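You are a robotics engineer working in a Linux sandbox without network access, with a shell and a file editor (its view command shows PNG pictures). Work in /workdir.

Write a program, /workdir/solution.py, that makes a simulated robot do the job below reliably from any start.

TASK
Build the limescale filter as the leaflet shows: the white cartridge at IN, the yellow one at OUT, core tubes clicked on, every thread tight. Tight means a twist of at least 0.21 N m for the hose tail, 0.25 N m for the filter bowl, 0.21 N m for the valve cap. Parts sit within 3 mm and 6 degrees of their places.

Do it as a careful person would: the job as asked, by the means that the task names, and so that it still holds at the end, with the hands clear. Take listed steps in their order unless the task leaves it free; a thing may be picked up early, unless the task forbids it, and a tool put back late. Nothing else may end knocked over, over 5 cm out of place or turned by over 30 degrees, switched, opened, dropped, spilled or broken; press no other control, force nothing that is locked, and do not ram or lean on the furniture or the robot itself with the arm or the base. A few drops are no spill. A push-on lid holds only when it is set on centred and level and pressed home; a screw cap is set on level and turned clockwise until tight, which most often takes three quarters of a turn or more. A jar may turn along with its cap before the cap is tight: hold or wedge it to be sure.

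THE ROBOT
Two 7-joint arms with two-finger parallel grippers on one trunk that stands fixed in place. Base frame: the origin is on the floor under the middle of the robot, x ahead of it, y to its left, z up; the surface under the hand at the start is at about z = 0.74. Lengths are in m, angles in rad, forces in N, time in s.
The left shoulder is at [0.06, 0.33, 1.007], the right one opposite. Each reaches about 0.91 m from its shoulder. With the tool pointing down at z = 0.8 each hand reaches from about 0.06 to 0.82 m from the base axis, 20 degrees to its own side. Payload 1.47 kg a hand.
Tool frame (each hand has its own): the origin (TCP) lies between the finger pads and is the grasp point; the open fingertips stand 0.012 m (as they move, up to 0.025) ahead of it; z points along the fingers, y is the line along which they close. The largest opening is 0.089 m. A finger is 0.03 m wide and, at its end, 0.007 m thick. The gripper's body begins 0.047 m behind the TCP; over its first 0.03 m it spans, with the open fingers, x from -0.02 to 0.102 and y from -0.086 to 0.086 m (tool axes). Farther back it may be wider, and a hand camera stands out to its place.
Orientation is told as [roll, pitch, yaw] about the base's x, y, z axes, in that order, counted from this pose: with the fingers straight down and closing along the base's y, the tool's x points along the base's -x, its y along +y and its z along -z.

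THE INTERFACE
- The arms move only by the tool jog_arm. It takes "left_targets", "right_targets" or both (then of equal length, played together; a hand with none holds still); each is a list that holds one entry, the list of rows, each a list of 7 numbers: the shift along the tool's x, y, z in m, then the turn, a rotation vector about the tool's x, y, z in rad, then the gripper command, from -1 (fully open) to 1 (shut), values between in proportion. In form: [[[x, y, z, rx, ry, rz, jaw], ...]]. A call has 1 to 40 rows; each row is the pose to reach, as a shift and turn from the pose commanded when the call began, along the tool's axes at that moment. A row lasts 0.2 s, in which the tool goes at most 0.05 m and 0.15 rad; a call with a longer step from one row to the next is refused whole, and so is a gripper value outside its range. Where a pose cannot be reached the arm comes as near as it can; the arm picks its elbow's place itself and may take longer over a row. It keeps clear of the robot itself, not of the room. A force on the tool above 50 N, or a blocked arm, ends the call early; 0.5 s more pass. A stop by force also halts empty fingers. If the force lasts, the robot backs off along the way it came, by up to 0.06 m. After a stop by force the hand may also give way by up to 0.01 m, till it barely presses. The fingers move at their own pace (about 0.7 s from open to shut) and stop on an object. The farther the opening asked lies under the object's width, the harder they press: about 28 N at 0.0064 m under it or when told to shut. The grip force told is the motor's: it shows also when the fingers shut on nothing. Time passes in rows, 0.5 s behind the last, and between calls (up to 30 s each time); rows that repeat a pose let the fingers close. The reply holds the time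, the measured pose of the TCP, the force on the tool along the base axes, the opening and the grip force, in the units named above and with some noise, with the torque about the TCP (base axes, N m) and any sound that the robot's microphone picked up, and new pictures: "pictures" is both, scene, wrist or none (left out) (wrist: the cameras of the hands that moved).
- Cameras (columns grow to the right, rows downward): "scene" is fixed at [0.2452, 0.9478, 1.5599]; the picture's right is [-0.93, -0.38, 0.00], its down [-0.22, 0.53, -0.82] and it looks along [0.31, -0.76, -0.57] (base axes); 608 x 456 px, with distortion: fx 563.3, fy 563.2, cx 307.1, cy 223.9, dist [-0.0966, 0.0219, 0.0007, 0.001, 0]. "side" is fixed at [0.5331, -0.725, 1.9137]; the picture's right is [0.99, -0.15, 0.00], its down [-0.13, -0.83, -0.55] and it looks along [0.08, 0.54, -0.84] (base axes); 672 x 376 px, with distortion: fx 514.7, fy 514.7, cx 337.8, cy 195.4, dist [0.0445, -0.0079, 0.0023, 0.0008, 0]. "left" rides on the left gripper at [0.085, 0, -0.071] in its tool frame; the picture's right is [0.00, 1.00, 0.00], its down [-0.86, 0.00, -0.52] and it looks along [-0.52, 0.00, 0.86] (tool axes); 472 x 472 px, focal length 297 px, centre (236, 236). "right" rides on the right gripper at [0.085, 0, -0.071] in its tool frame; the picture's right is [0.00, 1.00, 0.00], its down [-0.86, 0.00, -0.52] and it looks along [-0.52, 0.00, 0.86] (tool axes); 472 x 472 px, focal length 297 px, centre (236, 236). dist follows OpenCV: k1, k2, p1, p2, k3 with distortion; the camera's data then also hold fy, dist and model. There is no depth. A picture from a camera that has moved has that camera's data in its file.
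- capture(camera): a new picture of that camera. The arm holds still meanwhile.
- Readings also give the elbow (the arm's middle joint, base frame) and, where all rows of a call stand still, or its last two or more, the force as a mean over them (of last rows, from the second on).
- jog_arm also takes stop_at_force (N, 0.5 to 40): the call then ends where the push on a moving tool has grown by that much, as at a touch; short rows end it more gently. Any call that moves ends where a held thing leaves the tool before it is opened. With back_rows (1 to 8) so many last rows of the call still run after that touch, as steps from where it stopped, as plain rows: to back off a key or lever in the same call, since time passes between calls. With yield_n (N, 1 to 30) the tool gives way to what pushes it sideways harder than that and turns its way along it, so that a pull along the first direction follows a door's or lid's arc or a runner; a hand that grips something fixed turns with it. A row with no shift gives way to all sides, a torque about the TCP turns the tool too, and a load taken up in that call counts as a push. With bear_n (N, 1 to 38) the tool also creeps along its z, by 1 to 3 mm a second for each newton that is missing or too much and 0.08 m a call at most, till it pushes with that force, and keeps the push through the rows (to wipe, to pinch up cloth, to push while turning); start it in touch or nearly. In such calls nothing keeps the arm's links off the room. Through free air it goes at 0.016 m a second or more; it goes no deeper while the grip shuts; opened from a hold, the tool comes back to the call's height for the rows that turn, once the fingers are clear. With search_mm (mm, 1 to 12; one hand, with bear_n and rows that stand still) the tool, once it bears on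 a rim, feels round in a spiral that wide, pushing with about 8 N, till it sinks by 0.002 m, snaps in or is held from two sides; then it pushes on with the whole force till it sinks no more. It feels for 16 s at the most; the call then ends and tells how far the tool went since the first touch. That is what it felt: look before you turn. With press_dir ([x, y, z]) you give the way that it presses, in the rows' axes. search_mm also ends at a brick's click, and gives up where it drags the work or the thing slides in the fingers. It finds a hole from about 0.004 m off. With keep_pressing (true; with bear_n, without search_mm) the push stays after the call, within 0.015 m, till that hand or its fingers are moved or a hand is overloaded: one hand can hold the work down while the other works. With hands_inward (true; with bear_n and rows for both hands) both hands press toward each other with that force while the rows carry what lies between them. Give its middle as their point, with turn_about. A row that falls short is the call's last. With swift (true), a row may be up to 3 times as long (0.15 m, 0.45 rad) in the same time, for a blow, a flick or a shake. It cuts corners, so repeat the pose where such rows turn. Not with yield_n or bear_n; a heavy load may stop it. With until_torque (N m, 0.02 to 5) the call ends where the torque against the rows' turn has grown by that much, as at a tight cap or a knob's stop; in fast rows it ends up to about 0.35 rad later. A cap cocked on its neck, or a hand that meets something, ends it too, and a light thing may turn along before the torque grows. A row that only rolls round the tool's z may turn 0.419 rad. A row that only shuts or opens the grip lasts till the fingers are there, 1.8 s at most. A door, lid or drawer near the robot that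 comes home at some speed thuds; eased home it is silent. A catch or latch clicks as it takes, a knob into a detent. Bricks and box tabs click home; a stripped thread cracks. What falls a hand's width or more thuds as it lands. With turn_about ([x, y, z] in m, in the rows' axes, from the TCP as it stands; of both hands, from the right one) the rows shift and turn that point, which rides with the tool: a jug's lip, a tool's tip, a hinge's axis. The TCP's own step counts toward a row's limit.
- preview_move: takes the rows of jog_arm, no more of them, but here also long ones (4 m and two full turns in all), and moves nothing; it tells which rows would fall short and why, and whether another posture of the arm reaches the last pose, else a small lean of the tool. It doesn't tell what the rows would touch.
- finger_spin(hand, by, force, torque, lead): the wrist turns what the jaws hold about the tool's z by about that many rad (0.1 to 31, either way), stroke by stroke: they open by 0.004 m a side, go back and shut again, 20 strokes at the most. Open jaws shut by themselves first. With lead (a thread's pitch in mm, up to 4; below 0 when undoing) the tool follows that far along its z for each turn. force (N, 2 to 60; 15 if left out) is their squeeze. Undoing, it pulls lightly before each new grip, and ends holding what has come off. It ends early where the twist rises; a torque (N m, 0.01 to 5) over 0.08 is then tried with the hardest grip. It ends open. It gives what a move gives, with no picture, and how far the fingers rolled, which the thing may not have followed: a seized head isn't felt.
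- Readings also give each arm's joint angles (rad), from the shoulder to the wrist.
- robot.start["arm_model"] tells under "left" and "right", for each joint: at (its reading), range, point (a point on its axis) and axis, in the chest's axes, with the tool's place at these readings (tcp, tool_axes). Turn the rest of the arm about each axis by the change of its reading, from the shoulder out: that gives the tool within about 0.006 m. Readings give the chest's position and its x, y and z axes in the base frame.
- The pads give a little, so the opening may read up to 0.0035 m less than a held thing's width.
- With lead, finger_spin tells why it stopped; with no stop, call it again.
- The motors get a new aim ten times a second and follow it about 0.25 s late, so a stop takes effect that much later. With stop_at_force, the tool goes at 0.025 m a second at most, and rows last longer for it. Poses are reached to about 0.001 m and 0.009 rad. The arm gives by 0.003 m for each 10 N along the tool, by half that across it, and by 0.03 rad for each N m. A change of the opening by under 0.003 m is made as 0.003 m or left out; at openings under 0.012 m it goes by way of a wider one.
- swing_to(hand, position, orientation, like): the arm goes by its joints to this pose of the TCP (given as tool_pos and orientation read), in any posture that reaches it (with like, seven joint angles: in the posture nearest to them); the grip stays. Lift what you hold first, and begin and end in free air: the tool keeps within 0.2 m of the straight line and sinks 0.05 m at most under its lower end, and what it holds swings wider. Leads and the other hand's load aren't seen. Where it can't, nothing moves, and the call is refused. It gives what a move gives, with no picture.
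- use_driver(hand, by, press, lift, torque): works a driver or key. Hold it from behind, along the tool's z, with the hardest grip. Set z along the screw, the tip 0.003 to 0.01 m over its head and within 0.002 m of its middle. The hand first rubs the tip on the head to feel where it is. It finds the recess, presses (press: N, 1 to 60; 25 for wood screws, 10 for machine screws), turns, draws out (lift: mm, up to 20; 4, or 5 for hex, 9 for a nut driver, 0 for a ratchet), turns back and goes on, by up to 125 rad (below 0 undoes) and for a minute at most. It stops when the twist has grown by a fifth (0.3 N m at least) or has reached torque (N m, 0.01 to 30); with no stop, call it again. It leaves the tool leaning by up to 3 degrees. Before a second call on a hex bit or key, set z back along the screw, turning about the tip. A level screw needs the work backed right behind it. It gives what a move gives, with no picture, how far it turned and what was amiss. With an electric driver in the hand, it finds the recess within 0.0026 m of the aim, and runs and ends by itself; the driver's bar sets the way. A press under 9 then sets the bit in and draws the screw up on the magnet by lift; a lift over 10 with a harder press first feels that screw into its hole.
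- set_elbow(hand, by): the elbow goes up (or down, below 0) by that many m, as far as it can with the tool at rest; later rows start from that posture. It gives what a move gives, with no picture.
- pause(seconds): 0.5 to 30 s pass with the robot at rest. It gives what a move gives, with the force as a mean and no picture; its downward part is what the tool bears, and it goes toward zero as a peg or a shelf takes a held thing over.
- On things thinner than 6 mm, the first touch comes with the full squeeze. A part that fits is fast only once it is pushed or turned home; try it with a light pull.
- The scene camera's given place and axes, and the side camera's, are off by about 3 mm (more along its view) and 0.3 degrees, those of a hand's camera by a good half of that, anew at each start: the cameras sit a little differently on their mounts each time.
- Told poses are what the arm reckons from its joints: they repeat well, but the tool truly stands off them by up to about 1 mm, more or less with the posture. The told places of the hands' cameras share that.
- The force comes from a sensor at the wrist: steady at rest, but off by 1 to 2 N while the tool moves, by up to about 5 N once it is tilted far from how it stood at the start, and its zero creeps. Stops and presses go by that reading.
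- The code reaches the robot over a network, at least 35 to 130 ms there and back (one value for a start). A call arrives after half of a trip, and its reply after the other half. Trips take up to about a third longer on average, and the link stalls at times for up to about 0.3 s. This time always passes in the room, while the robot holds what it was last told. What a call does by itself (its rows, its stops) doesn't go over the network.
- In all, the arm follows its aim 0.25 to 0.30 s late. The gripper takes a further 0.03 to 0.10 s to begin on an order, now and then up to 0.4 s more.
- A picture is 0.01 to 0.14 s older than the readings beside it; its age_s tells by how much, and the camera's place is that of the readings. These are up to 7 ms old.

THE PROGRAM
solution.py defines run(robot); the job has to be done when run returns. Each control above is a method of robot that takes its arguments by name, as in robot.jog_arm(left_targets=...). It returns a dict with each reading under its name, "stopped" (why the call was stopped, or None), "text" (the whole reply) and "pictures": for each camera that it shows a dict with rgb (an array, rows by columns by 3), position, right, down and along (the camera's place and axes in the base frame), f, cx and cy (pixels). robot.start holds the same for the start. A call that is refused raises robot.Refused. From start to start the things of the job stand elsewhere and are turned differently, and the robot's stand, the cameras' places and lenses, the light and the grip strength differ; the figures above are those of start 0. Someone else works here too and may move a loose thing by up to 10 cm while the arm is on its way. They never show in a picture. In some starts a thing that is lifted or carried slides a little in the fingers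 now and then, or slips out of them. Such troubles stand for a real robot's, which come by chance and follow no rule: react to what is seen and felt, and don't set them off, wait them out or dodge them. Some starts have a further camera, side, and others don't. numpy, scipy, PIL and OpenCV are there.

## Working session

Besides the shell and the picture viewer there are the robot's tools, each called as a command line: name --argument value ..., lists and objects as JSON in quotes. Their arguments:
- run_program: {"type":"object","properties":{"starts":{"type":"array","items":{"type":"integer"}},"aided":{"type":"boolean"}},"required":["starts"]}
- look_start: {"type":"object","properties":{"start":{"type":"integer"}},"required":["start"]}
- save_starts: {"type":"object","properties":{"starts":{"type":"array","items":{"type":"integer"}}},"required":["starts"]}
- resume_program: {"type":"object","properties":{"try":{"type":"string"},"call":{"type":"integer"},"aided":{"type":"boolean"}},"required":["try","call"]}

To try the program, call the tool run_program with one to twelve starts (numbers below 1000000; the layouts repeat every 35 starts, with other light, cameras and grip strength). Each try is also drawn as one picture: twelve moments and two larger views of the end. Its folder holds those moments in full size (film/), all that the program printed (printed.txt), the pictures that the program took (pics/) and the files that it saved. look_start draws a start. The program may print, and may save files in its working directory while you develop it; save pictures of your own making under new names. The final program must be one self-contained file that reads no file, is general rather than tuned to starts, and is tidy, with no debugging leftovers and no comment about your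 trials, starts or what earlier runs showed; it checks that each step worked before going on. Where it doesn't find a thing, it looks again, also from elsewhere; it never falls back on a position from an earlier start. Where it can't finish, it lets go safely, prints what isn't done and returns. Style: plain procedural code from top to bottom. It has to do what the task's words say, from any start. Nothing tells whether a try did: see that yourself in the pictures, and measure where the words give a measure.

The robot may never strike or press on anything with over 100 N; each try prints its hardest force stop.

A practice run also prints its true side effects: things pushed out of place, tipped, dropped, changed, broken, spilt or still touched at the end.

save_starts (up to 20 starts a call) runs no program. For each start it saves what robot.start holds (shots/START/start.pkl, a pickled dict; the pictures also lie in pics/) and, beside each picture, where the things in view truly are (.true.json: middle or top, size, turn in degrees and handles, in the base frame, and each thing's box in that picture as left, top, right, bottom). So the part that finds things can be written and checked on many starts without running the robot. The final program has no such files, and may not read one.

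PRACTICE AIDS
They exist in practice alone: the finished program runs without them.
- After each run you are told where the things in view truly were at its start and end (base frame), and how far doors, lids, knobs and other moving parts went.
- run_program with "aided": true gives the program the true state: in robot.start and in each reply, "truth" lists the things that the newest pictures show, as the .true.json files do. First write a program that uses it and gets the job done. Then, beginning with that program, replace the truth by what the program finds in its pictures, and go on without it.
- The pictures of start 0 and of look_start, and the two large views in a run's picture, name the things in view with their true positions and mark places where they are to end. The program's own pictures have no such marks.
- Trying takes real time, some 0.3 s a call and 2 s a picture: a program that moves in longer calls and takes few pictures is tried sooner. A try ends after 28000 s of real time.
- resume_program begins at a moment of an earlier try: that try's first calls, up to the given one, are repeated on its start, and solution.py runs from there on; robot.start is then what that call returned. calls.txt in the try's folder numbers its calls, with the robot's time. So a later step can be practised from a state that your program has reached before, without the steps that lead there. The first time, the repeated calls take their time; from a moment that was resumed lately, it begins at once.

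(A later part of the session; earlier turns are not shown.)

```bash
cd /workdir && cat src/f_job.py
```

```text
# ---------------------------------------------------------------- taking and putting down


def upright(part):
    return tilt_of(part.axis) < 0.06


def best_grip(part, hands, straight):
    """The best grip that the arm can reach, or None."""
    options = grips(part, hands, straight)
    if part.kind in EITHER_WAY_UP and tilt_of(part.axis) > 0.7:
        part.axis = -part.axis
        options = sorted(options + grips(part, hands, straight), key=lambda grip: -grip[0])
    for merit, hand, (point, axes), held in options[:8]:
        if reachable(hand, [(point + approach(part, axes), axes), (point, axes)]):
            part.axis = axes @ held.axis
            log('grip', describe(part), hand, 'merit %.2f' % merit, mm(point), np.round(np.hstack(yaw_and_lean(axes)), 2), mm(held.middle), held.axis.round(2))  #D
            return hand, (point, axes), held
    return None


def feel_floor(hand, part):
    """Brings the fingertips down on what a flat part lies on, which also tells its exact height."""
    before = pose(hand)[0]  #D
    tips = tip_length(now.opening[hand])
    if feel(hand, (foot_of(part)[2] - 0.002 + tips - pose(hand)[0][2]) * UP, 4):
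        log('   floor', mm(pose(hand)[0] - before), mm(pose(hand)[0][2] - tips - foot_of(part)[2]), reading(hand, 'contact_force'))  #D
        part.middle[2] = pose(hand)[0][2] - tips + LENGTH[part.kind] / 2
    else:
        log('   no floor', mm(pose(hand)[0][2] - tips - foot_of(part)[2]), reading(hand, 'contact_force'))  #D
        shift(hand, (foot_of(part)[2] + tips - pose(hand)[0][2]) * UP)


def take(part, hands, straight):
    """Takes the part with one of these hands; returns that hand, or None if none has a way."""
    for _ in range(3):
        grip = best_grip(part, hands, straight)
        if grip is None:
            return None
        hand, (point, axes), held = grip
        now.opening[hand] = open_width(part.kind)
        travel(hand, (point + approach(part, axes), axes))
        view = look(hand)
        check_neighbours(view, part.middle, part)
        if see_again(part, view):
            break
    else:
        forget(part, 'does not keep its place')
    change = np.cross(axes @ held.axis, part.axis)
    axes = axes if straight else turn(change * (1 if abs(part.axis[2]) > 0.7 else UP)) @ axes
    point, back = part.middle - axes @ held.middle, approach(part, axes)
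    follow({hand: between(pose(hand), (point + back, axes))})
    if feel(hand, point - pose(hand)[0], 5) and np.linalg.norm(point - pose(hand)[0]) > 0.002:
        shift(hand, back)
        forget(part, 'was met too early')
    nudge(hand, lambda: point - pose(hand)[0], 0.0007)
    if part.kind == 'gasket' and upright(part):
        feel_floor(hand, part)
    gap = set_opening(hand, 0)
    log('   closed', gap, mm((pose(hand)[0] - point) @ axes))  #D
    if abs(gap + 0.001 - grip_width(part.kind)) > 0.004:
        set_opening(hand, open_width(part.kind))
        shift(hand, back)
        now.phantoms += [part] * (gap < 0.003)
        forget(part, 'was not between the fingers')
    now.loose = [other for other in now.loose if other is not part]
    hold_as(hand, part)
    now.held[hand].middle[1] = held.middle[1]
    if part.kind == 'gasket':
        see_held(look(hand))
    shift(hand, back)
    return hand


def ease_off(hand):
    """Takes the push off after pressing."""
    stay(hand, 7, bear_n=1)


def release(hand, opening):
    now.held[hand] = None
    set_opening(hand, opening)


def put_down(hand, users):
    """Sets the held part on the bare table, upright if it can, in reach of one of the users."""
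    goal = next(((point, axes) for point, axes in places(hand, users)[:8]
                 if reachable(hand, [(point + 0.02 * UP, axes), (point, axes)])), None)
    if goal is None:
        raise Trouble(f'there is no room for the {now.held[hand].kind}')
    log('put', mm(goal[0]), np.round(np.hstack(yaw_and_lean(goal[1])), 2))  #D
    travel(hand, (goal[0] + 0.02 * UP, goal[1]))
    feel(hand, -0.035 * UP, 3)
    part, as_planned = held_part(hand), abs(pose(hand)[0][2] - goal[0][2]) < 0.007
    log('   touched', bool(now.reply['stopped']), mm(pose(hand)[0] - goal[0]))  #D
    release(hand, open_width(part.kind))
    part = resting(part.kind, foot_of(part), UP) if part.axis[2] > 0.7 else part
    now.loose.append(part)
    shift(hand, approach(part, goal[1]))
    if not as_planned:
        forget(part, 'was not held as it seemed')
    see_again(part, look(hand))


def move_to_table(part, users):
    """Stands the part up on the bare table; a neighbour that is in the way goes there first."""
    neighbours = sorted(now.loose, key=lambda other: np.linalg.norm(other.middle - part.middle))
    for candidate in neighbours[:4]:
        hand = upright(candidate) and take(candidate, list(SIDE), True) or take(candidate, list(SIDE), False)
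        if hand:
            return put_down(hand, users if candidate is part else list(SIDE))
    forget(part, 'cannot be reached')


def fetch(kind, socket):
    """Gets a part of this kind straight into a hand that reaches the socket; returns that hand."""
    users = hands_for(kind, socket, now.head)
    if not users:
        raise Trouble(f'the {socket} is out of reach')
    side = np.sign(spot_of(socket, now.head)[1] - now.head[1])
    for _ in range(6):
        part = max((part for part in now.loose if part.kind == kind), key=lambda part: side * part.middle[1], default=None)
        if part is None:
            raise Trouble(f'no {kind} was found')
        hand = upright(part) and take(part, users, True)
        if hand:
            return hand
        move_to_table(part, users)
    raise Trouble(f'the {kind} could not be stood up')


# ---------------------------------------------------------------- getting ready


def stand_bowls_up():
    """A lying bowl rolls at the least touch of the mat; the one nearest to the table's edge comes first."""
    for _ in range(6):
        lying = [part for part in now.loose if part.kind == 'bowl' and not upright(part)]
        if not lying:
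            return
        move_to_table(min(lying, key=lambda part: now.inland[cells_of(part.middle)]), list(SIDE))


def least_reach(head):
    return min(max(reach_to(hand, kind, socket, head) for hand in SIDE)
               for kind, socket in STEPS if (kind, socket) not in now.done)


def in_the_way(offset):
    """The parts that the head would meet if it were shifted by this offset."""
    swept = np.zeros(GRID, np.uint8)
    fill_grid(swept, np.vstack([head_solids(now.head)[0], head_solids(now.head + offset)[0]]), 1)
    swept = cv2.dilate(swept, disc(0.006))
    return [part for part in now.loose if swept[cells_of(rims(part))].any()]


def head_grips():
    """Ways to take the head by a socket, the best first; the one in the middle pulls it straightest."""
    maps, found = clearance_maps(), []
    bare = [name for name in SOCKET if all(socket != name or kind in ('valve', 'strainer') for kind, socket in now.fitted)]
    for hand, socket, amount, lean in product(SIDE, bare, np.arange(1, 12) * np.pi / 6, (0, 0.08, 0.16, 0.24)):
        spot = spot_of(socket, now.head) + (BLOCK + 0.003 + 0.0145 * lean) * UP
        axes = wound(hand, spot, amount)[1]
        axes = axes @ turn([0, lean * np.sign(axes[:, 0] @ (spot - shoulder(hand))), 0])
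        point = spot - axes[:, 2] * tip_length(2 * SOCKET[socket][2])
        merit = ease_of(hand, point, axes, 2 * SOCKET[socket][2] + 0.014, maps, 0.05)
        if np.isfinite(merit):
            found.append((merit - 3 * lean - 50 * abs(SOCKET[socket][0]), hand, socket, (point, axes)))
    return [grip[1:] for grip in sorted(found, key=lambda grip: -grip[0])]


def pull_head(offset):
    """Slides the head over the mat by one of its sockets."""
    grip = next(((hand, socket, (point, axes)) for hand, socket, (point, axes) in head_grips()[:12]
                 if reachable(hand, [(point + 0.04 * UP, axes), (point, axes)])), None)
    if grip is None:
        raise Trouble('the head is out of reach')
    hand, socket, (point, axes) = grip
    width, point = 2 * SOCKET[socket][2], point - spot_of(socket, now.head)
    now.opening[hand] = width + 0.014
    travel(hand, (spot_of(socket, now.head) + point + 0.04 * UP, axes))
    view = look(hand)
    check_neighbours(view, now.head)
    see_head(view, socket)
    shift(hand, spot_of(socket, now.head) + point + 0.025 * UP - pose(hand)[0])
    if not feel(hand, -0.025 * UP, 5) and abs(set_opening(hand, 0) + 0.001 - width) < 0.004:
        start = pose(hand)[0]
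        feel(hand, offset, 12)
        log('pulled', hand, socket, np.round(np.hstack(yaw_and_lean(axes)), 2), mm(offset), mm(pose(hand)[0] - start), now.reply['stopped'], reading(hand, 'contact_force'))  #D
        now.head = now.head + (pose(hand)[0] - start) * [1, 1, 0]
    set_opening(hand, width + 0.014)
    shift(hand, 0.05 * UP)
    see_head(look(hand), socket)


def bring_head_near():
    """Pulls the head a few centimetres nearer if a socket is beyond the straight reach of both hands."""
    origin = now.head * [1, 1, 0] - now.pulled
    for _ in range(5):
        log('   reach', mm(least_reach(now.head)), mm(now.pulled)) if least_reach(now.head) < 0.01 else None  #D
        if least_reach(now.head) > (0.001 if now.pulled.any() or now.fitted else 0.007):
            return
        goals = [origin + offset for offset in box(np.arange(-0.045, 0, 0.003), np.arange(-0.03, 0.031, 0.003), [0])
                 if np.linalg.norm(offset) < 0.046]
        offsets = sorted((goal - now.head * [1, 1, 0] for goal in goals),
                         key=lambda offset: 0.05 * np.linalg.norm(offset) - min(least_reach(now.head + offset), 0.011))
        offset = min(offsets[:12], key=lambda offset: len(in_the_way(offset)))
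        if in_the_way(offset):
            move_to_table(in_the_way(offset)[0], list(SIDE))
        else:
            pull_head(offset)
            now.pulled = now.head * [1, 1, 0] - origin


# ---------------------------------------------------------------- fitting a part


def foot_height(hand):
    return foot_of(held_part(hand))[2]


def off_by(hand, socket, height):
    """From the held part's foot to this height over the socket."""
    return spot_of(socket, now.head) + height * UP - foot_of(held_part(hand))


def is_in(hand, gate, stop):
    """Whether the held part is nearer to its stop than to the rim before it."""
    return foot_height(hand) < stop + min(0.55 * (gate - stop), 0.003)


def lower(hand, socket, gate, stop):
    """Lines the held part up just over a rim and lowers it; tells whether it went in."""
    nudge(hand, lambda: off_by(hand, socket, gate + 0.0035), 0.0003)
    before = off_by(hand, socket, gate)  #D
    feel(hand, off_by(hand, socket, stop - 0.003), 4)
    log('   lower', 'gate', gate, mm(before), mm(off_by(hand, socket, stop)), bool(now.reply['stopped']), reading(hand, 'contact_force'), reading(hand, 'torque'))  #D
    return is_in(hand, gate, stop)


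def enter(hand, socket, gate, stop):
    """Gets the held part past a rim: by sight, and by feel if it meets the rim."""
    for attempt in range(3):
        if attempt:
            shift(hand, (gate + 0.006 - foot_height(hand)) * UP)
            see_head(look(hand), socket)
        if lower(hand, socket, gate, stop):
            return
        stay(hand, 2, bear_n=8, search_mm=3)
        log('   search', extra(now.reply)[:70], mm(off_by(hand, socket, stop)), reading(hand, 'contact_force'))  #D
        ease_off(hand)
        feel(hand, min(stop - 0.003 - foot_height(hand), -0.001) * UP, 4)
        if is_in(hand, gate, stop):
            now.head = now.head - off_by(hand, socket, stop) * [0.7, 0.7, 0]  # the search drags the head along
            return
    raise Trouble(f'the {now.held[hand].kind} does not go on at the {socket}')


def hook_on(hand, poses):
    """Hangs the held gasket round its neck."""
    follow({hand: between(pose(hand), poses[0])})
    nudge(hand, lambda: poses[0][0] - pose(hand)[0], 0.001)
    follow({hand: [step for start, goal in zip(poses, poses[1:]) for step in between(start, goal, 0.003, 0.04)]})
    log('   hooked', mm((poses[-1][0] - pose(hand)[0]) @ pose(hand)[1]), (reading(hand, 'contact_force') @ pose(hand)[1]).round(1))  #D


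def set_on(hand, kind, socket):
    """Carries the held part over the socket, lowers it until it rests there and lets go."""
    fitting, axes = FITTING[kind], hover(hand, now.held[hand], socket)
    view = look(hand)
    see_slide(view)
    if tilt_of(-now.held[hand].axis) > (0.06 if kind != 'gasket' else 0.3):
        raise Trouble(f'the {kind} has turned in the fingers')
    see_head(view, socket)
    if kind == 'gasket':
        hook_on(hand, descent(now.held[hand], socket, axes))
    else:
        for gate, stop in zip(fitting.gates, [gate + 0.0065 for gate in fitting.gates[1:]] + [fitting.stop]):
            if gate != fitting.gates[0]:
                see_head(look(hand), socket)
            enter(hand, socket, gate, stop)
        if kind == 'tube':
            click_on(hand)
    release(hand, grip_width(kind) + 0.01)
    now.fitted.append((kind, socket))


def click_on(hand):
    """Presses the tube onto its pin, and tries it with a light pull if no click was heard."""
    for force in 20, 26:
        stay(hand, 8, bear_n=force)
        clicked = 'snap' in now.reply['text'] or 'click' in now.reply['text']
        log('   press', force, extra(now.reply), mm(foot_height(hand) - BLOCK))  #D
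        ease_off(hand)
        log('   eased', reading(hand, 'contact_force'))  #D
        if clicked or feel(hand, 0.008 * UP, 4):
            return
        feel(hand, -0.012 * UP, 4)
    raise Trouble('the tube does not click on')


def settle_gasket(hand, socket):
    """Makes sure that the gasket lies flat round its neck.

    If it does not, it is pressed with a finger on either side, and rubbed about if it lies on the rim.
    """
    opening = 2 * SOCKET[socket][2] + 0.0034
    tips, low = tip_length(opening), 0
    yaw, _ = yaw_and_lean(pose(hand)[1])
    for roll in np.array([0, 0, 1.4, 0.7]) * -SIDE[hand] * np.sign(reading(hand, 'joint angles')[6]):
        shift(hand, (0.822 + tips - pose(hand)[0][2]) * UP)
        now.opening[hand] = opening
        follow({hand: between(pose(hand), (spot_of(socket, now.head) + (0.818 + tips) * UP, tool_axes(yaw + roll)))})
        view = look(hand)
        see_head(view, socket)
        if low == 3 or shows_seated(view, 'gasket', socket):
            return
        nudge(hand, lambda: spot_of(socket, now.head) + (0.818 + tips) * UP - pose(hand)[0], 0.0006)
        feel(hand, -0.037 * UP, 4)
        log('   gasket tips', mm(pose(hand)[0][2] - tips), reading(hand, 'finger_gap'), now.reply['stopped'] is not None)  #D
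        low += pose(hand)[0][2] - tips < BLOCK + LENGTH['gasket'] + 0.0012
        if pose(hand)[0][2] - tips > BLOCK + 0.012:
            stay(hand, 2, bear_n=4, search_mm=3)
            log('   rubbed', mm(pose(hand)[0] - tips * UP - spot_of(socket, now.head)), reading(hand, 'contact_force'), extra(now.reply))  #D
    raise Trouble(f'the gasket does not go down the {socket}')


def idle_twist(hand):
    """What the torque about the upright reads with nothing to turn."""
    command('pause', seconds=1)
    return reading(hand, 'torque')[2]


def centre_on(hand, kind, socket, foot, roll=0):
    """Puts the open hand, rolled by that much, upright around a screwed part whose foot is at this height."""
    point = spot_of(socket, now.head) + (foot + FITTING[kind].tips + tip_length(grip_width(kind))) * UP
    yaw = yaw_and_lean(pose(hand)[1])[0]
    follow({hand: between(pose(hand), (point, tool_axes(yaw + roll)), 0.01)})
    nudge(hand, lambda: point - pose(hand)[0], 0.0005)


def tighten(hand, kind):
    """Turns on in small steps, pressing so that the head stays put; tells whether the thread is tight.

    The fingers may slip round the corners of a nut, so that the twist comes and goes.
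    """
    zero, felt, most = idle_twist(hand), 0.0, 0.0
    set_opening(hand, 0)
    stay(hand, 4, bear_n=10)
    trace = []  #D
    for _ in range(30):
        jog({hand: [[0, 0, 0, 0, 0, 0.04, 1]]})
        before, felt = felt, reading(hand, 'torque')[2] - zero
        most = max(most, (before + felt) / 2)
        trace.append('%.2f' % felt)  #D
        if most > 1.4 * THREAD[kind][1]:
            break
    log('   tighten', 'zero %.3f' % zero, *trace, reading(hand, 'contact_force'), 'z', mm(pose(hand)[0][2]))  #D
    ease_off(hand)
    log('   eased', reading(hand, 'contact_force'))  #D
    set_opening(hand, grip_width(kind) + 0.01)
    return most > 1.2 * THREAD[kind][1]


def spin(hand, kind, way):
    """Spins the part down its thread (way 1) or up it (-1) until that ends; returns how far the fingers rolled."""
    rolled = 0.0
    while rolled < 28:
        answer = command('finger_spin', hand=hand, by=way * (30 - rolled), force=15 if way > 0 else 30,
                         torque=0.12 if way > 0 else 0.6, lead=way * THREAD[kind][0])
        log('   spin', extra(answer), 'z', mm(pose(hand)[0][2]), reading(hand, 'finger_gap'), reading(hand, 'joint angles')[6])  #D
        rolled += max(abs(answer['fingers rolled']), 0 if answer['stopped'] else 2)
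        if answer['stopped']:
            break
    now.opening[hand] = grip_width(kind) + 0.01
    return rolled


def screw_on(hand, kind, socket):
    """Runs the thread down and tightens it; a part that jams early or never grips is taken off again."""
    fitting, rolled = FITTING[kind], 0.0
    centre_on(hand, kind, socket, fitting.stop)
    for _ in range(2):
        rolled += spin(hand, kind, 1)
        if not 12 < rolled < 28:
            break
        room = np.pi + SIDE[hand] * reading(hand, 'joint angles')[6]
        centre_on(hand, kind, socket, fitting.seat, max(1.8 - room, 0))
        if tighten(hand, kind):
            return
    centre_on(hand, kind, socket, fitting.stop)
    spin(hand, kind, -1)
    set_opening(hand, 0)
    if feel(hand, 0.012 * UP, 5):
        release(hand, grip_width(kind) + 0.01)
    else:
        now.held[hand] = straight_hold(kind)
        now.fitted.remove((kind, socket))
    raise Trouble(f'the {kind} at the {socket} does not come tight')


def fit(kind, socket):
    """One step of the leaflet, or what is left of it."""
    bring_head_near()
    if (kind, socket) in now.fitted:
        hand = max(SIDE, key=lambda hand: reach_to(hand, kind, socket, now.head))
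        now.opening[hand] = open_width(kind)
        hover(hand, straight_hold(kind), socket)
        see_head(look(hand), socket)
    else:
        hand = fetch(kind, socket)
        set_on(hand, kind, socket)
    if kind == 'gasket':
        return settle_gasket(hand, socket)
    if kind in THREAD:
        screw_on(hand, kind, socket)
    top = max(FITTING[kind].seat + LENGTH[kind], SOCKET[socket][4])
    shift(hand, (top + 0.04 - pose(hand)[0][2]) * UP)
    view = look(hand)
    see_head(view, socket)
    if kind in THREAD or shows_seated(view, kind, socket):
        return
    if not any(shows_seated(view, kind, socket) for view in views_around(hand, spot_of(socket, now.head), 0.97)):
        now.fitted.remove((kind, socket))
        forget(seated(kind, socket), f'is not to be seen at the {socket}')


# ---------------------------------------------------------------- the job


def clear_hands(thorough):
    """Lifts both hands clear, and sets down what one of them still holds."""
    for hand in SIDE:
        if now.held[hand] and abs(reading(hand, 'finger_gap') - grip_width(now.held[hand].kind)) > 0.005:
            now.lost_at, now.held[hand] = pose(hand)[0], None
        lift(hand, min(0.9, pose(hand)[0][2] + 0.08))
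    for hand in SIDE:
        if thorough:
            straighten(hand)
    for hand in SIDE:
        if now.held[hand]:
            put_down(hand, list(SIDE))
            lose(now.loose[-1])


def persist(action, *arguments):
    """Does the action; after a trouble it clears up, looks again and starts the action anew."""
    for attempt in range(8):
        try:
            if attempt:
                clear_hands(thorough=attempt > 1)
            if attempt and action is not survey:
                find_missing() if now.head_known else survey()
            log('=====', action.__name__, *arguments); dump()  #D
            return action(*arguments)
        except Trouble as trouble:
            print(f'Trouble: {trouble}.')
            log('TROUBLE', trouble); count_trouble()  #D
    raise Trouble('the same step went wrong again and again')


def set_down_anywhere(hand):
    """Lowers the held part just as it is held, in the middle of the widest bare stretch of the table."""
    room = ndimage.distance_transform_edt((now.bare > 0) & (height_map() < TABLE + 0.001))
    spot = CORNER + CELL * np.array(np.unravel_index(room.argmax(), GRID))
    lift(hand, 0.97)
    shift(hand, np.append(spot - pose(hand)[0][:2], 0))
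    if feel(hand, (TABLE - pose(hand)[0][2]) * UP, 3):
        release(hand, open_width(now.held[hand].kind))


def let_go():
    """Leaves both hands empty and at their sides."""
    for attempt in range(4):
        try:
            for hand in SIDE:
                if attempt > 1 and now.held[hand]:
                    set_down_anywhere(hand)
            clear_hands(thorough=attempt > 0)
            for hand in SIDE:
                park(hand)
            return
        except Trouble as trouble:
            print(f'Trouble: {trouble}.')


def run(robot):
    vars(now).update(
        robot=robot, reply=robot.start, opening=dict.fromkeys(SIDE, WIDEST), held=dict.fromkeys(SIDE),
        mount_error={hand: np.zeros(6) for hand in SIDE}, balance={hand: np.ones(3, np.float32) for hand in SIDE},
        floor=np.full(GRID, TABLE), clutter=np.full(GRID, 0.14), head=np.zeros(3), head_known=False,
        pulled=np.zeros(3), loose=[], fitted=[], done=[], phantoms=[], first_views=[], lost_at=None, sweeps=0)
    begin_dev()  #D
    try:
        if not now.head_known:
            persist(survey)
        if missing_kinds():
            persist(find_missing)
        persist(stand_bowls_up)
        for step in STEPS:
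            if step in now.done: continue  #D
            persist(fit, *step)
            now.done.append(step)
    except Trouble as trouble:
        print(f'Stopped: {trouble}.')
    let_go()
    undone = [f'{kind} at the {socket}' for kind, socket in STEPS if (kind, socket) not in now.done]
    print(f'Not done: {", ".join(undone)}.' if undone else 'The filter is built.')
```

```bash
cd /workdir && cat src/a_head.py src/c_move.py
```

```text
"""Builds the limescale filter as its leaflet shows.

The hand cameras find the head and the parts by colour and outline. Parts that lie, lean or are out of
reach are first stood up on the bare table. Then each is set on the head in the leaflet's order, and
each step is checked by sight and by feel. Units are m, rad, N and N m, in the robot's base frame.
"""
from collections import namedtuple
from contextlib import suppress
from functools import cache
from itertools import product
from types import SimpleNamespace

import cv2
import numpy as np
from scipy import ndimage
from scipy.spatial.transform import Rotation

# ---------------------------------------------------------------- the work

TABLE, MAT, BLOCK = 0.740, 0.747, 0.781  # heights of the table, the mat and the head's top
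STICKS = 0.008  # the gaskets lie ready on sticks of this height

# Each part as stacked cylinders: radius, bottom, top, colour. The first one is the easiest to see.
SHAPE = {
    'valve': [(0.0059, 0, 0.024, 'red')],
    'strainer': [(0.008, 0.018, 0.023, 'warm'), (0.0077, 0, 0.018, 'grey')],
    'cap': [(0.014, 0, 0.025, 'white')],
    'tail': [(0.0156, 0, 0.0244, 'warm'), (0.0059, 0.0244, 0.049, 'warm')],
    'gasket': [(0.028, 0, 0.004, 'red')],
    'tube': [(0.007, 0, 0.075, 'white')],
    'white cartridge': [(0.0173, 0, 0.064, 'white')],
    'yellow cartridge': [(0.0173, 0, 0.064, 'warm')],
    'ring': [(0.020, 0, 0.012, 'green')],
    'bowl': [(0.026, 0.014, 0.079, 'glass'), (0.0275, 0, 0.014, 'blue')],
}
# The radius of the opening at the foot and at the top.
BORES = {'cap': (0.0105, 0), 'tail': (0.0128, 0.004), 'gasket': (0.02245, 0.02245), 'tube': (0.0035, 0),
         'white cartridge': (0.0073, 0.0073), 'yellow cartridge': (0.0073, 0.0073), 'ring': (0.00745, 0.00745)}
EITHER_WAY_UP = ('valve', 'gasket', 'white cartridge', 'yellow cartridge', 'ring')
LENGTH = {kind: max(solid[2] for solid in shape) for kind, shape in SHAPE.items()}
RADIUS = {kind: max(solid[0] for solid in shape) for kind, shape in SHAPE.items()}

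# The head's sockets, with x from IN to OUT: x, y, outer radius, inner radius, height of the rim.
SOCKET = {
    'IN port': (-0.1176, 0, 0.0124, 0.00824, 0.792),
    'OUT port': (0.1176, 0, 0.0124, 0.00824, 0.792),
    'valve port': (0, -0.0298, 0.01025, 0.00635, 0.792),
    'IN neck': (-0.0519, 0, 0.0218, 0.018, 0.7965),
    'OUT neck': (0.0519, 0, 0.0218, 0.018, 0.7965),
}
BLOCK_SIDES = (-0.137, 0.137, -0.0455, 0.0375)
PLATE_SIDES = (-0.145, 0.145, -0.058, 0.050)

# How each part is fitted.
#   grip: the radius at which the pads hold it, and from where to where along it
#   tips: how high the fingertips are above its foot in the straight grip
#   gates: the heights at which its foot has to be lined up on the way down
#   stop, seat: the height of its foot where it first comes to rest, and in the end
#   rights_itself: the lean from which it safely drops onto its foot
Fitting = namedtuple('Fitting', 'grip tips gates stop seat rights_itself')
FITTING = {
    'valve': Fitting((0.0059, 0.001, 0.023), 0.014, [0.792], BLOCK, BLOCK, 0.21),
    'strainer': Fitting((0.008, 0.001, 0.023), 0.014, [0.792], BLOCK, BLOCK, 0.28),
    'cap': Fitting((0.014, 0.001, 0.024), 0.007, [0.805], 0.7875, 0.782, 0.35),
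    'tail': Fitting((0.0156, 0.001, 0.024), 0.007, [0.804], 0.7875, 0.782, 0.42),
    'gasket': Fitting(None, 0.0012, [0.800], 0.7965, BLOCK, 0),
    'tube': Fitting((0.007, 0.002, 0.073), 0.045, [0.7935], 0.7825, BLOCK, 0),
    'white cartridge': Fitting((0.0173, 0.002, 0.062), 0.036, [0.856], BLOCK, BLOCK, 0.07),
    'yellow cartridge': Fitting((0.0173, 0.002, 0.062), 0.036, [0.856], BLOCK, BLOCK, 0.07),
    'ring': Fitting((0.020, 0.001, 0.011), 0.002, [0.856], 0.845, 0.845, 0.35),
    'bowl': Fitting((0.026, 0.018, 0.076), 0.045, [0.857, 0.7965], 0.794, 0.785, 0.14),
}

# Threads: the pitch in mm, and the twist that the task calls tight.
THREAD = {'cap': (1.8, 0.21), 'tail': (1.8, 0.21), 'bowl': (3.0, 0.25)}

# The leaflet's steps.
STEPS = [
    ('valve', 'valve port'), ('strainer', 'IN port'), ('strainer', 'OUT port'),
    ('cap', 'valve port'), ('tail', 'IN port'), ('tail', 'OUT port'),
    ('gasket', 'IN neck'), ('gasket', 'OUT neck'), ('tube', 'IN neck'), ('tube', 'OUT neck'),
    ('white cartridge', 'IN neck'), ('yellow cartridge', 'OUT neck'),
    ('ring', 'IN neck'), ('ring', 'OUT neck'), ('bowl', 'IN neck'), ('bowl', 'OUT neck'),
]

# ---------------------------------------------------------------- the robot

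SIDE = {'left': 1, 'right': -1}
WIDEST = 0.089
CAMERA = np.array([0.085, 0, -0.071])  # in the tool frame
LOOKING_OUT, LOOKING_BACK = 0.3, 2.6  # how far the last joint is wound when the camera looks that way
UP = np.array([0.0, 0.0, 1.0])
FINGERS_DOWN = np.diag([-1.0, 1.0, -1.0])

# The top view in which things are searched for and the way is planned: corner, cell size, cells.
CORNER, CELL, GRID = np.array([0.2, -0.62]), 0.002, (380, 680)

# What the program knows: the robot's last reply, its cameras, and where things are.
now = SimpleNamespace()


class Trouble(Exception):
    """A step did not go as it should."""


# ---------------------------------------------------------------- geometry


def unit(vector):
    return vector / (np.linalg.norm(vector, axis=-1, keepdims=True) + 1e-12)


def turn(rotation_vector):
    return cv2.Rodrigues(np.asarray(rotation_vector, float))[0]


def ramp(value, low, high):
    return np.clip((value - low) / (high - low), 0, 1)


def direction(yaw, tilt):
    return np.array([np.cos(yaw) * np.sin(tilt), np.sin(yaw) * np.sin(tilt), np.cos(tilt)])


def tilt_of(axis):
    return float(np.arccos(np.clip(axis[2], -1, 1)))


def across(axis):
    """Two unit vectors square to the axis and to each other; the first is level."""
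    x, y, z = axis
    level = np.hypot(x, y)
    c, s = (x / level, y / level) if level > 1e-6 else (1.0, 0.0)
    return np.array([[-s, c, 0.0], [-z * c, -z * s, level]])


def spokes(count):
    angles = np.arange(count) * 2 * np.pi / count
    return np.column_stack([np.cos(angles), np.sin(angles)])


SPOKES = spokes(16)


def new_part(kind, middle, axis=UP):
    """A part by its middle and the direction from its foot to its top."""
    return SimpleNamespace(kind=kind, middle=np.array(middle, float), axis=unit(np.array(axis, float)))


def foot_of(part):
    return part.middle - part.axis * LENGTH[part.kind] / 2


def rims(part):
    """The points of both rims of each of the part's cylinders."""
    around, foot = SPOKES @ across(part.axis), foot_of(part)
    return np.array([np.vstack([foot + low * part.axis + radius * around, foot + high * part.axis + radius * around])
                     for radius, low, high, _ in SHAPE[part.kind]])


def on_head(points, head):
    """Takes points from the head's own frame to the base frame. A head is x, y and yaw."""
    return np.asarray(points, float) @ turn(head[2] * UP).T + [head[0], head[1], 0]


def spot_of(socket, head):
    """The point on the floor under a socket."""
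    return on_head([*SOCKET[socket][:2], 0], head)


def box(xs, ys, zs):
    return np.array(list(product(xs, ys, zs)), float)


def head_solids(head):
    """The head as convex solids, each a set of points."""
    solids = [box(PLATE_SIDES[:2], PLATE_SIDES[2:], [MAT, MAT + 0.002]),
              box(BLOCK_SIDES[:2], BLOCK_SIDES[2:], [MAT, BLOCK])]
    for x, y, radius, _, top in SOCKET.values():
        solids.append(np.array([[x + radius * c, y + radius * s, z] for c, s in SPOKES for z in (BLOCK, top)]))
    return [on_head(solid, head) for solid in solids]


def tip_length(gap):
    """How far the fingertips stand ahead of the TCP: they swing forward as they close."""
    return np.sqrt(0.055 ** 2 - (gap / 2 - 0.009) ** 2) - 0.030


def finger_solids(gap):
    """Both fingers and their links in the tool frame, as convex solids."""
    tip, pad = tip_length(gap), gap / 2
    finger = np.vstack([box([-0.0145, 0.0145], [pad, pad + 0.007], [tip, tip - 0.040]),
                        box([-0.009, 0.009], [pad + 0.014], [tip - 0.010, tip - 0.040])])
    link = np.vstack([box([-0.014, 0.014], [pad, pad + 0.021], [tip - 0.038]),
                      box([-0.014, 0.014], [0.012, max(pad + 0.042, 0.062)], [-0.060])])
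    return [solid * [1, side, 1] for solid in (finger, link) for side in (1, -1)]


# ---------------------------------------------------------------- moving the arms


def command(name, **arguments):
    try:
        now.reply = getattr(now.robot, name)(**arguments)
    except now.robot.Refused as refusal:
        raise Trouble(f'{name} was refused: {refusal}') from refusal
    return now.reply


def reading(hand, name):
    return np.array(now.reply[f'{hand}_{name}'], float)


def pose(hand):
    """The TCP's place and the tool's axes."""
    return reading(hand, 'tool_pos'), Rotation.from_euler('xyz', reading(hand, 'orientation')).as_matrix() @ FINGERS_DOWN


def shoulder(hand):
    return np.array([0.06, 0.33 * SIDE[hand], 1.007])


def bearing(hand, point):
    """The direction from the shoulder to the point, seen from above."""
    offset = point - shoulder(hand)
    return np.arctan2(offset[..., 1], offset[..., 0])


def tool_axes(yaw, lean=(0, 0)):
    """The tool with its fingers down, turned by yaw and then leant about a level axis."""
    return turn([*lean, 0]) @ turn(yaw * UP) @ FINGERS_DOWN


def yaw_and_lean(axes):
    lean = unit(np.cross(axes[:, 2], UP)) * tilt_of(-axes[:, 2])
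    level = turn(-lean) @ axes @ FINGERS_DOWN
    return np.arctan2(level[1, 0], level[0, 0]), lean[:2]


def winding(hand, point, yaw):
    """How far the last joint is wound from its stop, where the camera faces the shoulder."""
    return (SIDE[hand] * (yaw - bearing(hand, point))) % (2 * np.pi)


def wound(hand, point, amount):
    """The upright tool at this point with its last joint wound by that much."""
    return np.array(point, float), tool_axes(bearing(hand, np.array(point)) + SIDE[hand] * amount)


def wrist(hand, points, axes):
    """Where the forearm ends when the TCP is at these points."""
    flange = points - 0.247 * axes[:, 2]
    back = (shoulder(hand) - flange) * [1, 1, 0]
    return flange + 0.076 * unit(back - (back @ axes[:, 2])[..., None] * axes[:, 2])


def spare_reach(hand, points, axes=FINGERS_DOWN):
    return 0.649 - np.linalg.norm(wrist(hand, points, axes) - shoulder(hand), axis=-1)


def wrist_bend(hand, points, axes):
    """How far the fingers point inward of the forearm's line, from 1 down to 0, where the wrist may flip over."""
    arm = wrist(hand, points, axes) - shoulder(hand)
    span, upper, lower = np.linalg.norm(arm, axis=-1), 0.298, 0.351
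    slope = np.arcsin(-arm[..., 2] / span) - 0.22
    slope += np.arccos(np.clip((lower ** 2 + span ** 2 - upper ** 2) / (2 * lower * span), -1, 1))
    return -np.sin(slope) * (unit(arm * [1, 1, 0]) @ axes[:, 2]) - np.cos(slope) * axes[2, 2]


def rows_for(hand, poses):
    """The poses as shifts and turns from the tool's present pose, with the gripper's command."""
    (point, axes), rows, last = pose(hand), [], np.zeros(3)
    jaw = np.clip(1 - 2 * now.opening[hand] / WIDEST, -1, 1)
    for to_point, to_axes in poses:
        rotation = Rotation.from_matrix(axes.T @ to_axes).as_rotvec()
        last = min(rotation, rotation - 2 * np.pi * unit(rotation), key=lambda way_round: np.linalg.norm(way_round - last))
        rows.append(np.hstack([axes.T @ (to_point - point), last, jaw]).tolist())
    return rows


def jog(rows, **options):
    """Plays each hand's rows; tells whether the call was stopped early."""
    stopped = command('jog_arm', **{f'{hand}_targets': [rows[hand]] for hand in rows}, **options)['stopped']
    if stopped and 'left the tool' in stopped:
        raise Trouble('the part slipped out of the fingers')
    return bool(stopped)


def between(start, goal, step=0.04, angle=0.125):
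    """Poses on the straight line to the goal, a row apart."""
    rotation = Rotation.from_matrix(goal[1] @ start[1].T).as_rotvec()
    count = int(max(np.linalg.norm(goal[0] - start[0]) / step, np.linalg.norm(rotation) / angle)) + 1
    return [(start[0] + share * (goal[0] - start[0]), turn(share * rotation) @ start[1])
            for share in np.arange(1, count + 1) / count]


def follow(paths):
    """Takes each hand along its poses through free air."""
    for first in range(0, max(map(len, paths.values())), 22):
        last = min(first + 22, max(map(len, paths.values())))
        pieces = {hand: [path[min(row, len(path) - 1)] for row in range(first, last)] for hand, path in paths.items()}
        if jog({hand: rows_for(hand, piece) for hand, piece in pieces.items()}):
            raise Trouble(f'the arm was stopped: {now.reply["stopped"]}')
        for hand, piece in pieces.items():
            if np.abs(rows_for(hand, piece[-1:])[0][:6] / np.repeat([0.006, 0.04], 3)).max() > 1:
                raise Trouble(f'the {hand} hand did not get where it was sent')


def shift(hand, offset, step=0.04):
    point, axes = pose(hand)
    follow({hand: between((point, axes), (point + offset, axes), step)})


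def nudge(hand, error, tolerance):
    """Shifts the hand until the offset that error() gives is small on the level."""
    trace = [mm(error())]  #D
    for gain in 1, 0.7, 0.6, 0.5:
        if np.linalg.norm(error() * [1, 1, 0.3]) > tolerance:
            shift(hand, gain * error())
            trace.append(mm(error()))  #D
    log('   nudge', *trace) if len(trace) > 3 else None  #D


def feel(hand, offset, force):
    """Moves slowly by the offset; tells whether something stopped the hand."""
    point, axes = pose(hand)
    step = max(0.003, np.linalg.norm(offset) / 20)
    return jog({hand: rows_for(hand, between((point, axes), (point + offset, axes), step))}, stop_at_force=force)


def stay(hand, rows, **options):
    return jog({hand: rows_for(hand, [pose(hand)] * rows)}, **options)


def set_opening(hand, opening):
    """Moves the fingers; returns the gap that they come to."""
    now.opening[hand] = min(opening, WIDEST)
    stay(hand, 2)
    return float(reading(hand, 'finger_gap'))


def look(hand):
    picture = now.robot.capture(camera=hand)['pictures'][hand]
    return make_view(hand, picture, *pose(hand), float(reading(hand, 'finger_gap')))


# ---------------------------------------------------------------- keeping clear


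@cache
def hand_points(gap):
    """Points of the hand in the tool frame and the room that each needs under it; the fingertips come first."""
    tip, pad, wide = tip_length(max(gap - 0.016, 0.018)), gap / 2, [-0.0145, 0, 0.0145]
    finger = np.vstack([box(wide, [pad, pad + 0.007], [tip]), box([-0.009, 0.009], [pad + 0.014], [tip - 0.010])])
    link = np.vstack([box(wide[::2], [pad, pad + 0.014], [tip - 0.022]), box(wide, [pad, pad + 0.021], [tip - 0.038]),
                      box(wide[::2], [pad + 0.031], [-0.040]), box(wide, [max(pad + 0.042, 0.062)], [-0.060])])
    sides = np.linspace(-0.053, 0.053, 6)
    body = [box([-0.022, 0, 0.022], sides, [-0.047]), box([-0.031, 0.031], sides, [-0.1]),
            box([-0.0375, 0.0375], sides, [-0.125, -0.15]), box([-0.058, -0.04], [-0.025, 0, 0.025], [-0.075, -0.115]),
            box([0.072, 0.088, 0.104], [-0.016, 0, 0.016], [-0.06]), box([0.106], [-0.016, 0.016], [-0.078, -0.095])]
    body += [np.column_stack([0.042 * spokes(10), np.full(10, -back)]) for back in (0.18, 0.21, 0.24, 0.27, 0.3)]
    points = np.vstack([finger, finger * [1, -1, 1], link, link * [1, -1, 1], *body])
    return points, np.where(np.arange(len(points)) < 2 * len(finger), 0.0012, 0.005)


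def seated(kind, socket, head=None):
    """The part as it sits when it is fitted."""
    spot = spot_of(socket, now.head if head is None else head)
    return new_part(kind, spot + (FITTING[kind].seat + LENGTH[kind] / 2) * UP)


def surroundings(but=None):
    """The solids of the head and of all parts except one."""
    parts = [part for part in now.loose if part is not but] + [seated(*step) for step in now.fitted]
    return head_solids(now.head) + solids_of(parts)


def height_map(but=None):
    """How high things rise over each cell of the grid."""
    heights = (now.floor + now.clutter).astype(np.float32)
    for solid in surroundings(but):
        top = np.zeros(GRID, np.float32)
        fill_grid(top, solid, float(solid[:, 2].max()))
        heights = np.maximum(heights, top)
    return heights


def clearance(heights, hand, points, axes, gap, load=None):
    """For the tool at each of these points: the least height of hand, wrist and load over what is below."""
    local, room = hand_points(round(gap, 3))
    if load is not None:
        local, room = np.vstack([local, load]), np.append(room, np.zeros(len(load)))
    body = points[..., None, :] + local @ axes.T
    joint = wrist(hand, points, axes)[..., None, :]
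    forearm = joint + unit(shoulder(hand) - joint) * np.linspace(-0.03, 0.12, 6)[:, None]
    forearm = np.concatenate([forearm + offset for offset in box([-0.025, 0.025], [-0.025, 0.025], [-0.045])], axis=-2)
    return np.minimum((body[..., 2] - room - heights[cells_of(body)]).min(axis=-1),
                      (forearm[..., 2] - heights[cells_of(forearm)]).min(axis=-1))


def way(hand, start, goal):
    """Poses up, across and down to the goal, no higher than needed, without winding the wrist past its stop."""
    (yaw, lean), (goal_yaw, goal_lean) = yaw_and_lean(start[1]), yaw_and_lean(goal[1])
    amount = winding(hand, start[0], yaw)
    amount += 2 * np.pi * np.round((reading(hand, 'joint angles')[6] + np.pi - amount) / (2 * np.pi))
    yaw, goal_yaw = (bearing(hand, point) + SIDE[hand] * value
                     for point, value in ((start[0], amount), (goal[0], winding(hand, goal[0], goal_yaw))))
    count = int(max(np.linalg.norm(goal[0] - start[0]) / 0.038,
                    np.hypot(goal_yaw - yaw, np.linalg.norm(goal_lean - lean)) / 0.115)) + 1
    poses = [(start[0] + share * (goal[0] - start[0]),
              tool_axes(yaw + share * (goal_yaw - yaw), lean + share * (goal_lean - lean)))
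             for share in np.linspace(0, 1, 4 * count + 1)]
    heights = cv2.dilate(height_map(), disc(0.012))
    load = None if now.held[hand] is None else rims(now.held[hand]).reshape(-1, 3)
    gaps = float(reading(hand, 'finger_gap')), now.opening[hand] if load is None else 0.02
    needed = np.array([point[2] + max(0, 0.012 - min(clearance(heights, hand, point, axes, gap, load) for gap in gaps))
                       for point, axes in poses])
    if load is None and np.linalg.norm((goal[0] - start[0])[:2]) > 0.04:  # above any part, wherever it may stand by now
        needed = np.maximum(needed, [min(0.865, point[2] + 3 * spare_reach(hand, point, axes)) for point, axes in poses])
    needed = ndimage.maximum_filter1d(needed, 9, mode='nearest')[::4]
    needed = np.minimum(np.maximum.accumulate(needed), np.maximum.accumulate(needed[::-1])[::-1])
    corners = [start] + [(np.append(point[:2], z), axes) for (point, axes), z in zip(poses[::4], needed)] + [goal]
    return [step for before, after in zip(corners, corners[1:]) for step in between(before, after, 0.045, 0.14)
            if np.abs(after[0] - before[0]).max() + np.abs(after[1] - before[1]).max() > 1e-4] or [goal]


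def aloft(hand, heading):
    """A high pose in this direction from the shoulder, at which the upper arm leans a little forward."""
    return wound(hand, shoulder(hand) + 0.55 * direction(heading, np.pi / 2), 1.0)


def swing(hand, heading):
    """Swings the arm by its joints to its natural posture, high up in this direction; with a load it may refuse."""
    point, axes = aloft(hand, heading)
    before = reading(hand, 'joint angles')  #D
    with suppress(Trouble):
        command('swing_to', hand=hand, position=point.tolist(), orientation=[0.0, 0.0, float(yaw_and_lean(axes)[0])],
                like=[-SIDE[hand] * float(heading), 0.3, 0, 1.6, 0, 1.25, 1.0 - np.pi])
    log('   swing', hand, before.round(2), reading(hand, 'joint angles').round(2), extra(now.reply))  #D


def lift(hand, height):
    """Raises the hand to this height, as far as the arm will go."""
    point, axes = pose(hand)
    if point[2] < height - 0.01:
        jog({hand: rows_for(hand, between((point, axes), (np.append(point[:2], height), axes), 0.025))})


def straighten(hand):
    """Frees the arm from any posture."""
    for _ in range(3):
        lift(hand, 0.97)
    swing(hand, bearing(hand, pose(hand)[0]))


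def mend_posture(hand):
    """Undoes a flipped wrist, and raises an elbow that is askew before it winds the shoulder up by half a turn."""
    _, lean, twist, _, roll, bend, _ = reading(hand, 'joint angles')
    if bend < 0 and abs(roll) > np.pi / 2:
        straighten(hand)
    elif lean < 0.2 and 0.65 < abs(twist) < 1.7:
        before = reading(hand, 'joint angles')  #D
        command('set_elbow', hand=hand, by=0.1)
        log('   elbow', hand, before.round(2), reading(hand, 'joint angles').round(2))  #D


def park(hand, unwind=False):
    """Takes the hand to its side, where its arm can swing back to a natural posture."""
    heading = 0.35 * SIDE[hand]
    if np.linalg.norm(pose(hand)[0] - aloft(hand, heading)[0]) > 0.02:
        mend_posture(hand)
        follow({hand: way(hand, pose(hand), aloft(hand, heading))})
    if unwind or abs(reading(hand, 'joint angles')[2]) > 1.5:
        swing(hand, heading)


def limber_up(hand):
    """Gives the arm a posture from which it can go anywhere."""
    if abs(reading(hand, 'joint angles')[2]) >= 1.7 and not now.held[hand]:
        park(hand)
    mend_posture(hand)


def make_way_for(hand):
    park('left' if hand == 'right' else 'right')
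    limber_up(hand)


def travel(hand, goal):
    make_way_for(hand)
    follow({hand: way(hand, pose(hand), goal)})


def preview(hand, goals):
    """What the arm says to the usual way to the first pose, and from there to the others."""
    path = way(hand, pose(hand), goals[0])
    poses = path[::-(len(path) // 14 + 1)][::-1] + goals[1:]
    try:
        return now.robot.preview_move(**{f'{hand}_targets': [rows_for(hand, poses)]})['text']
    except now.robot.Refused:
        return 'it would fall short'


def reachable(hand, goals):
    """Whether the arm gets to these poses, if need be after unwinding its shoulder."""
    make_way_for(hand)
    answer = preview(hand, goals)
    if 'joint 1' in answer and abs(reading(hand, 'joint angles')[2]) > 0.4 and not now.held[hand]:
        park(hand, unwind=True)
        answer = preview(hand, goals)
    return 'fall short' not in answer
```

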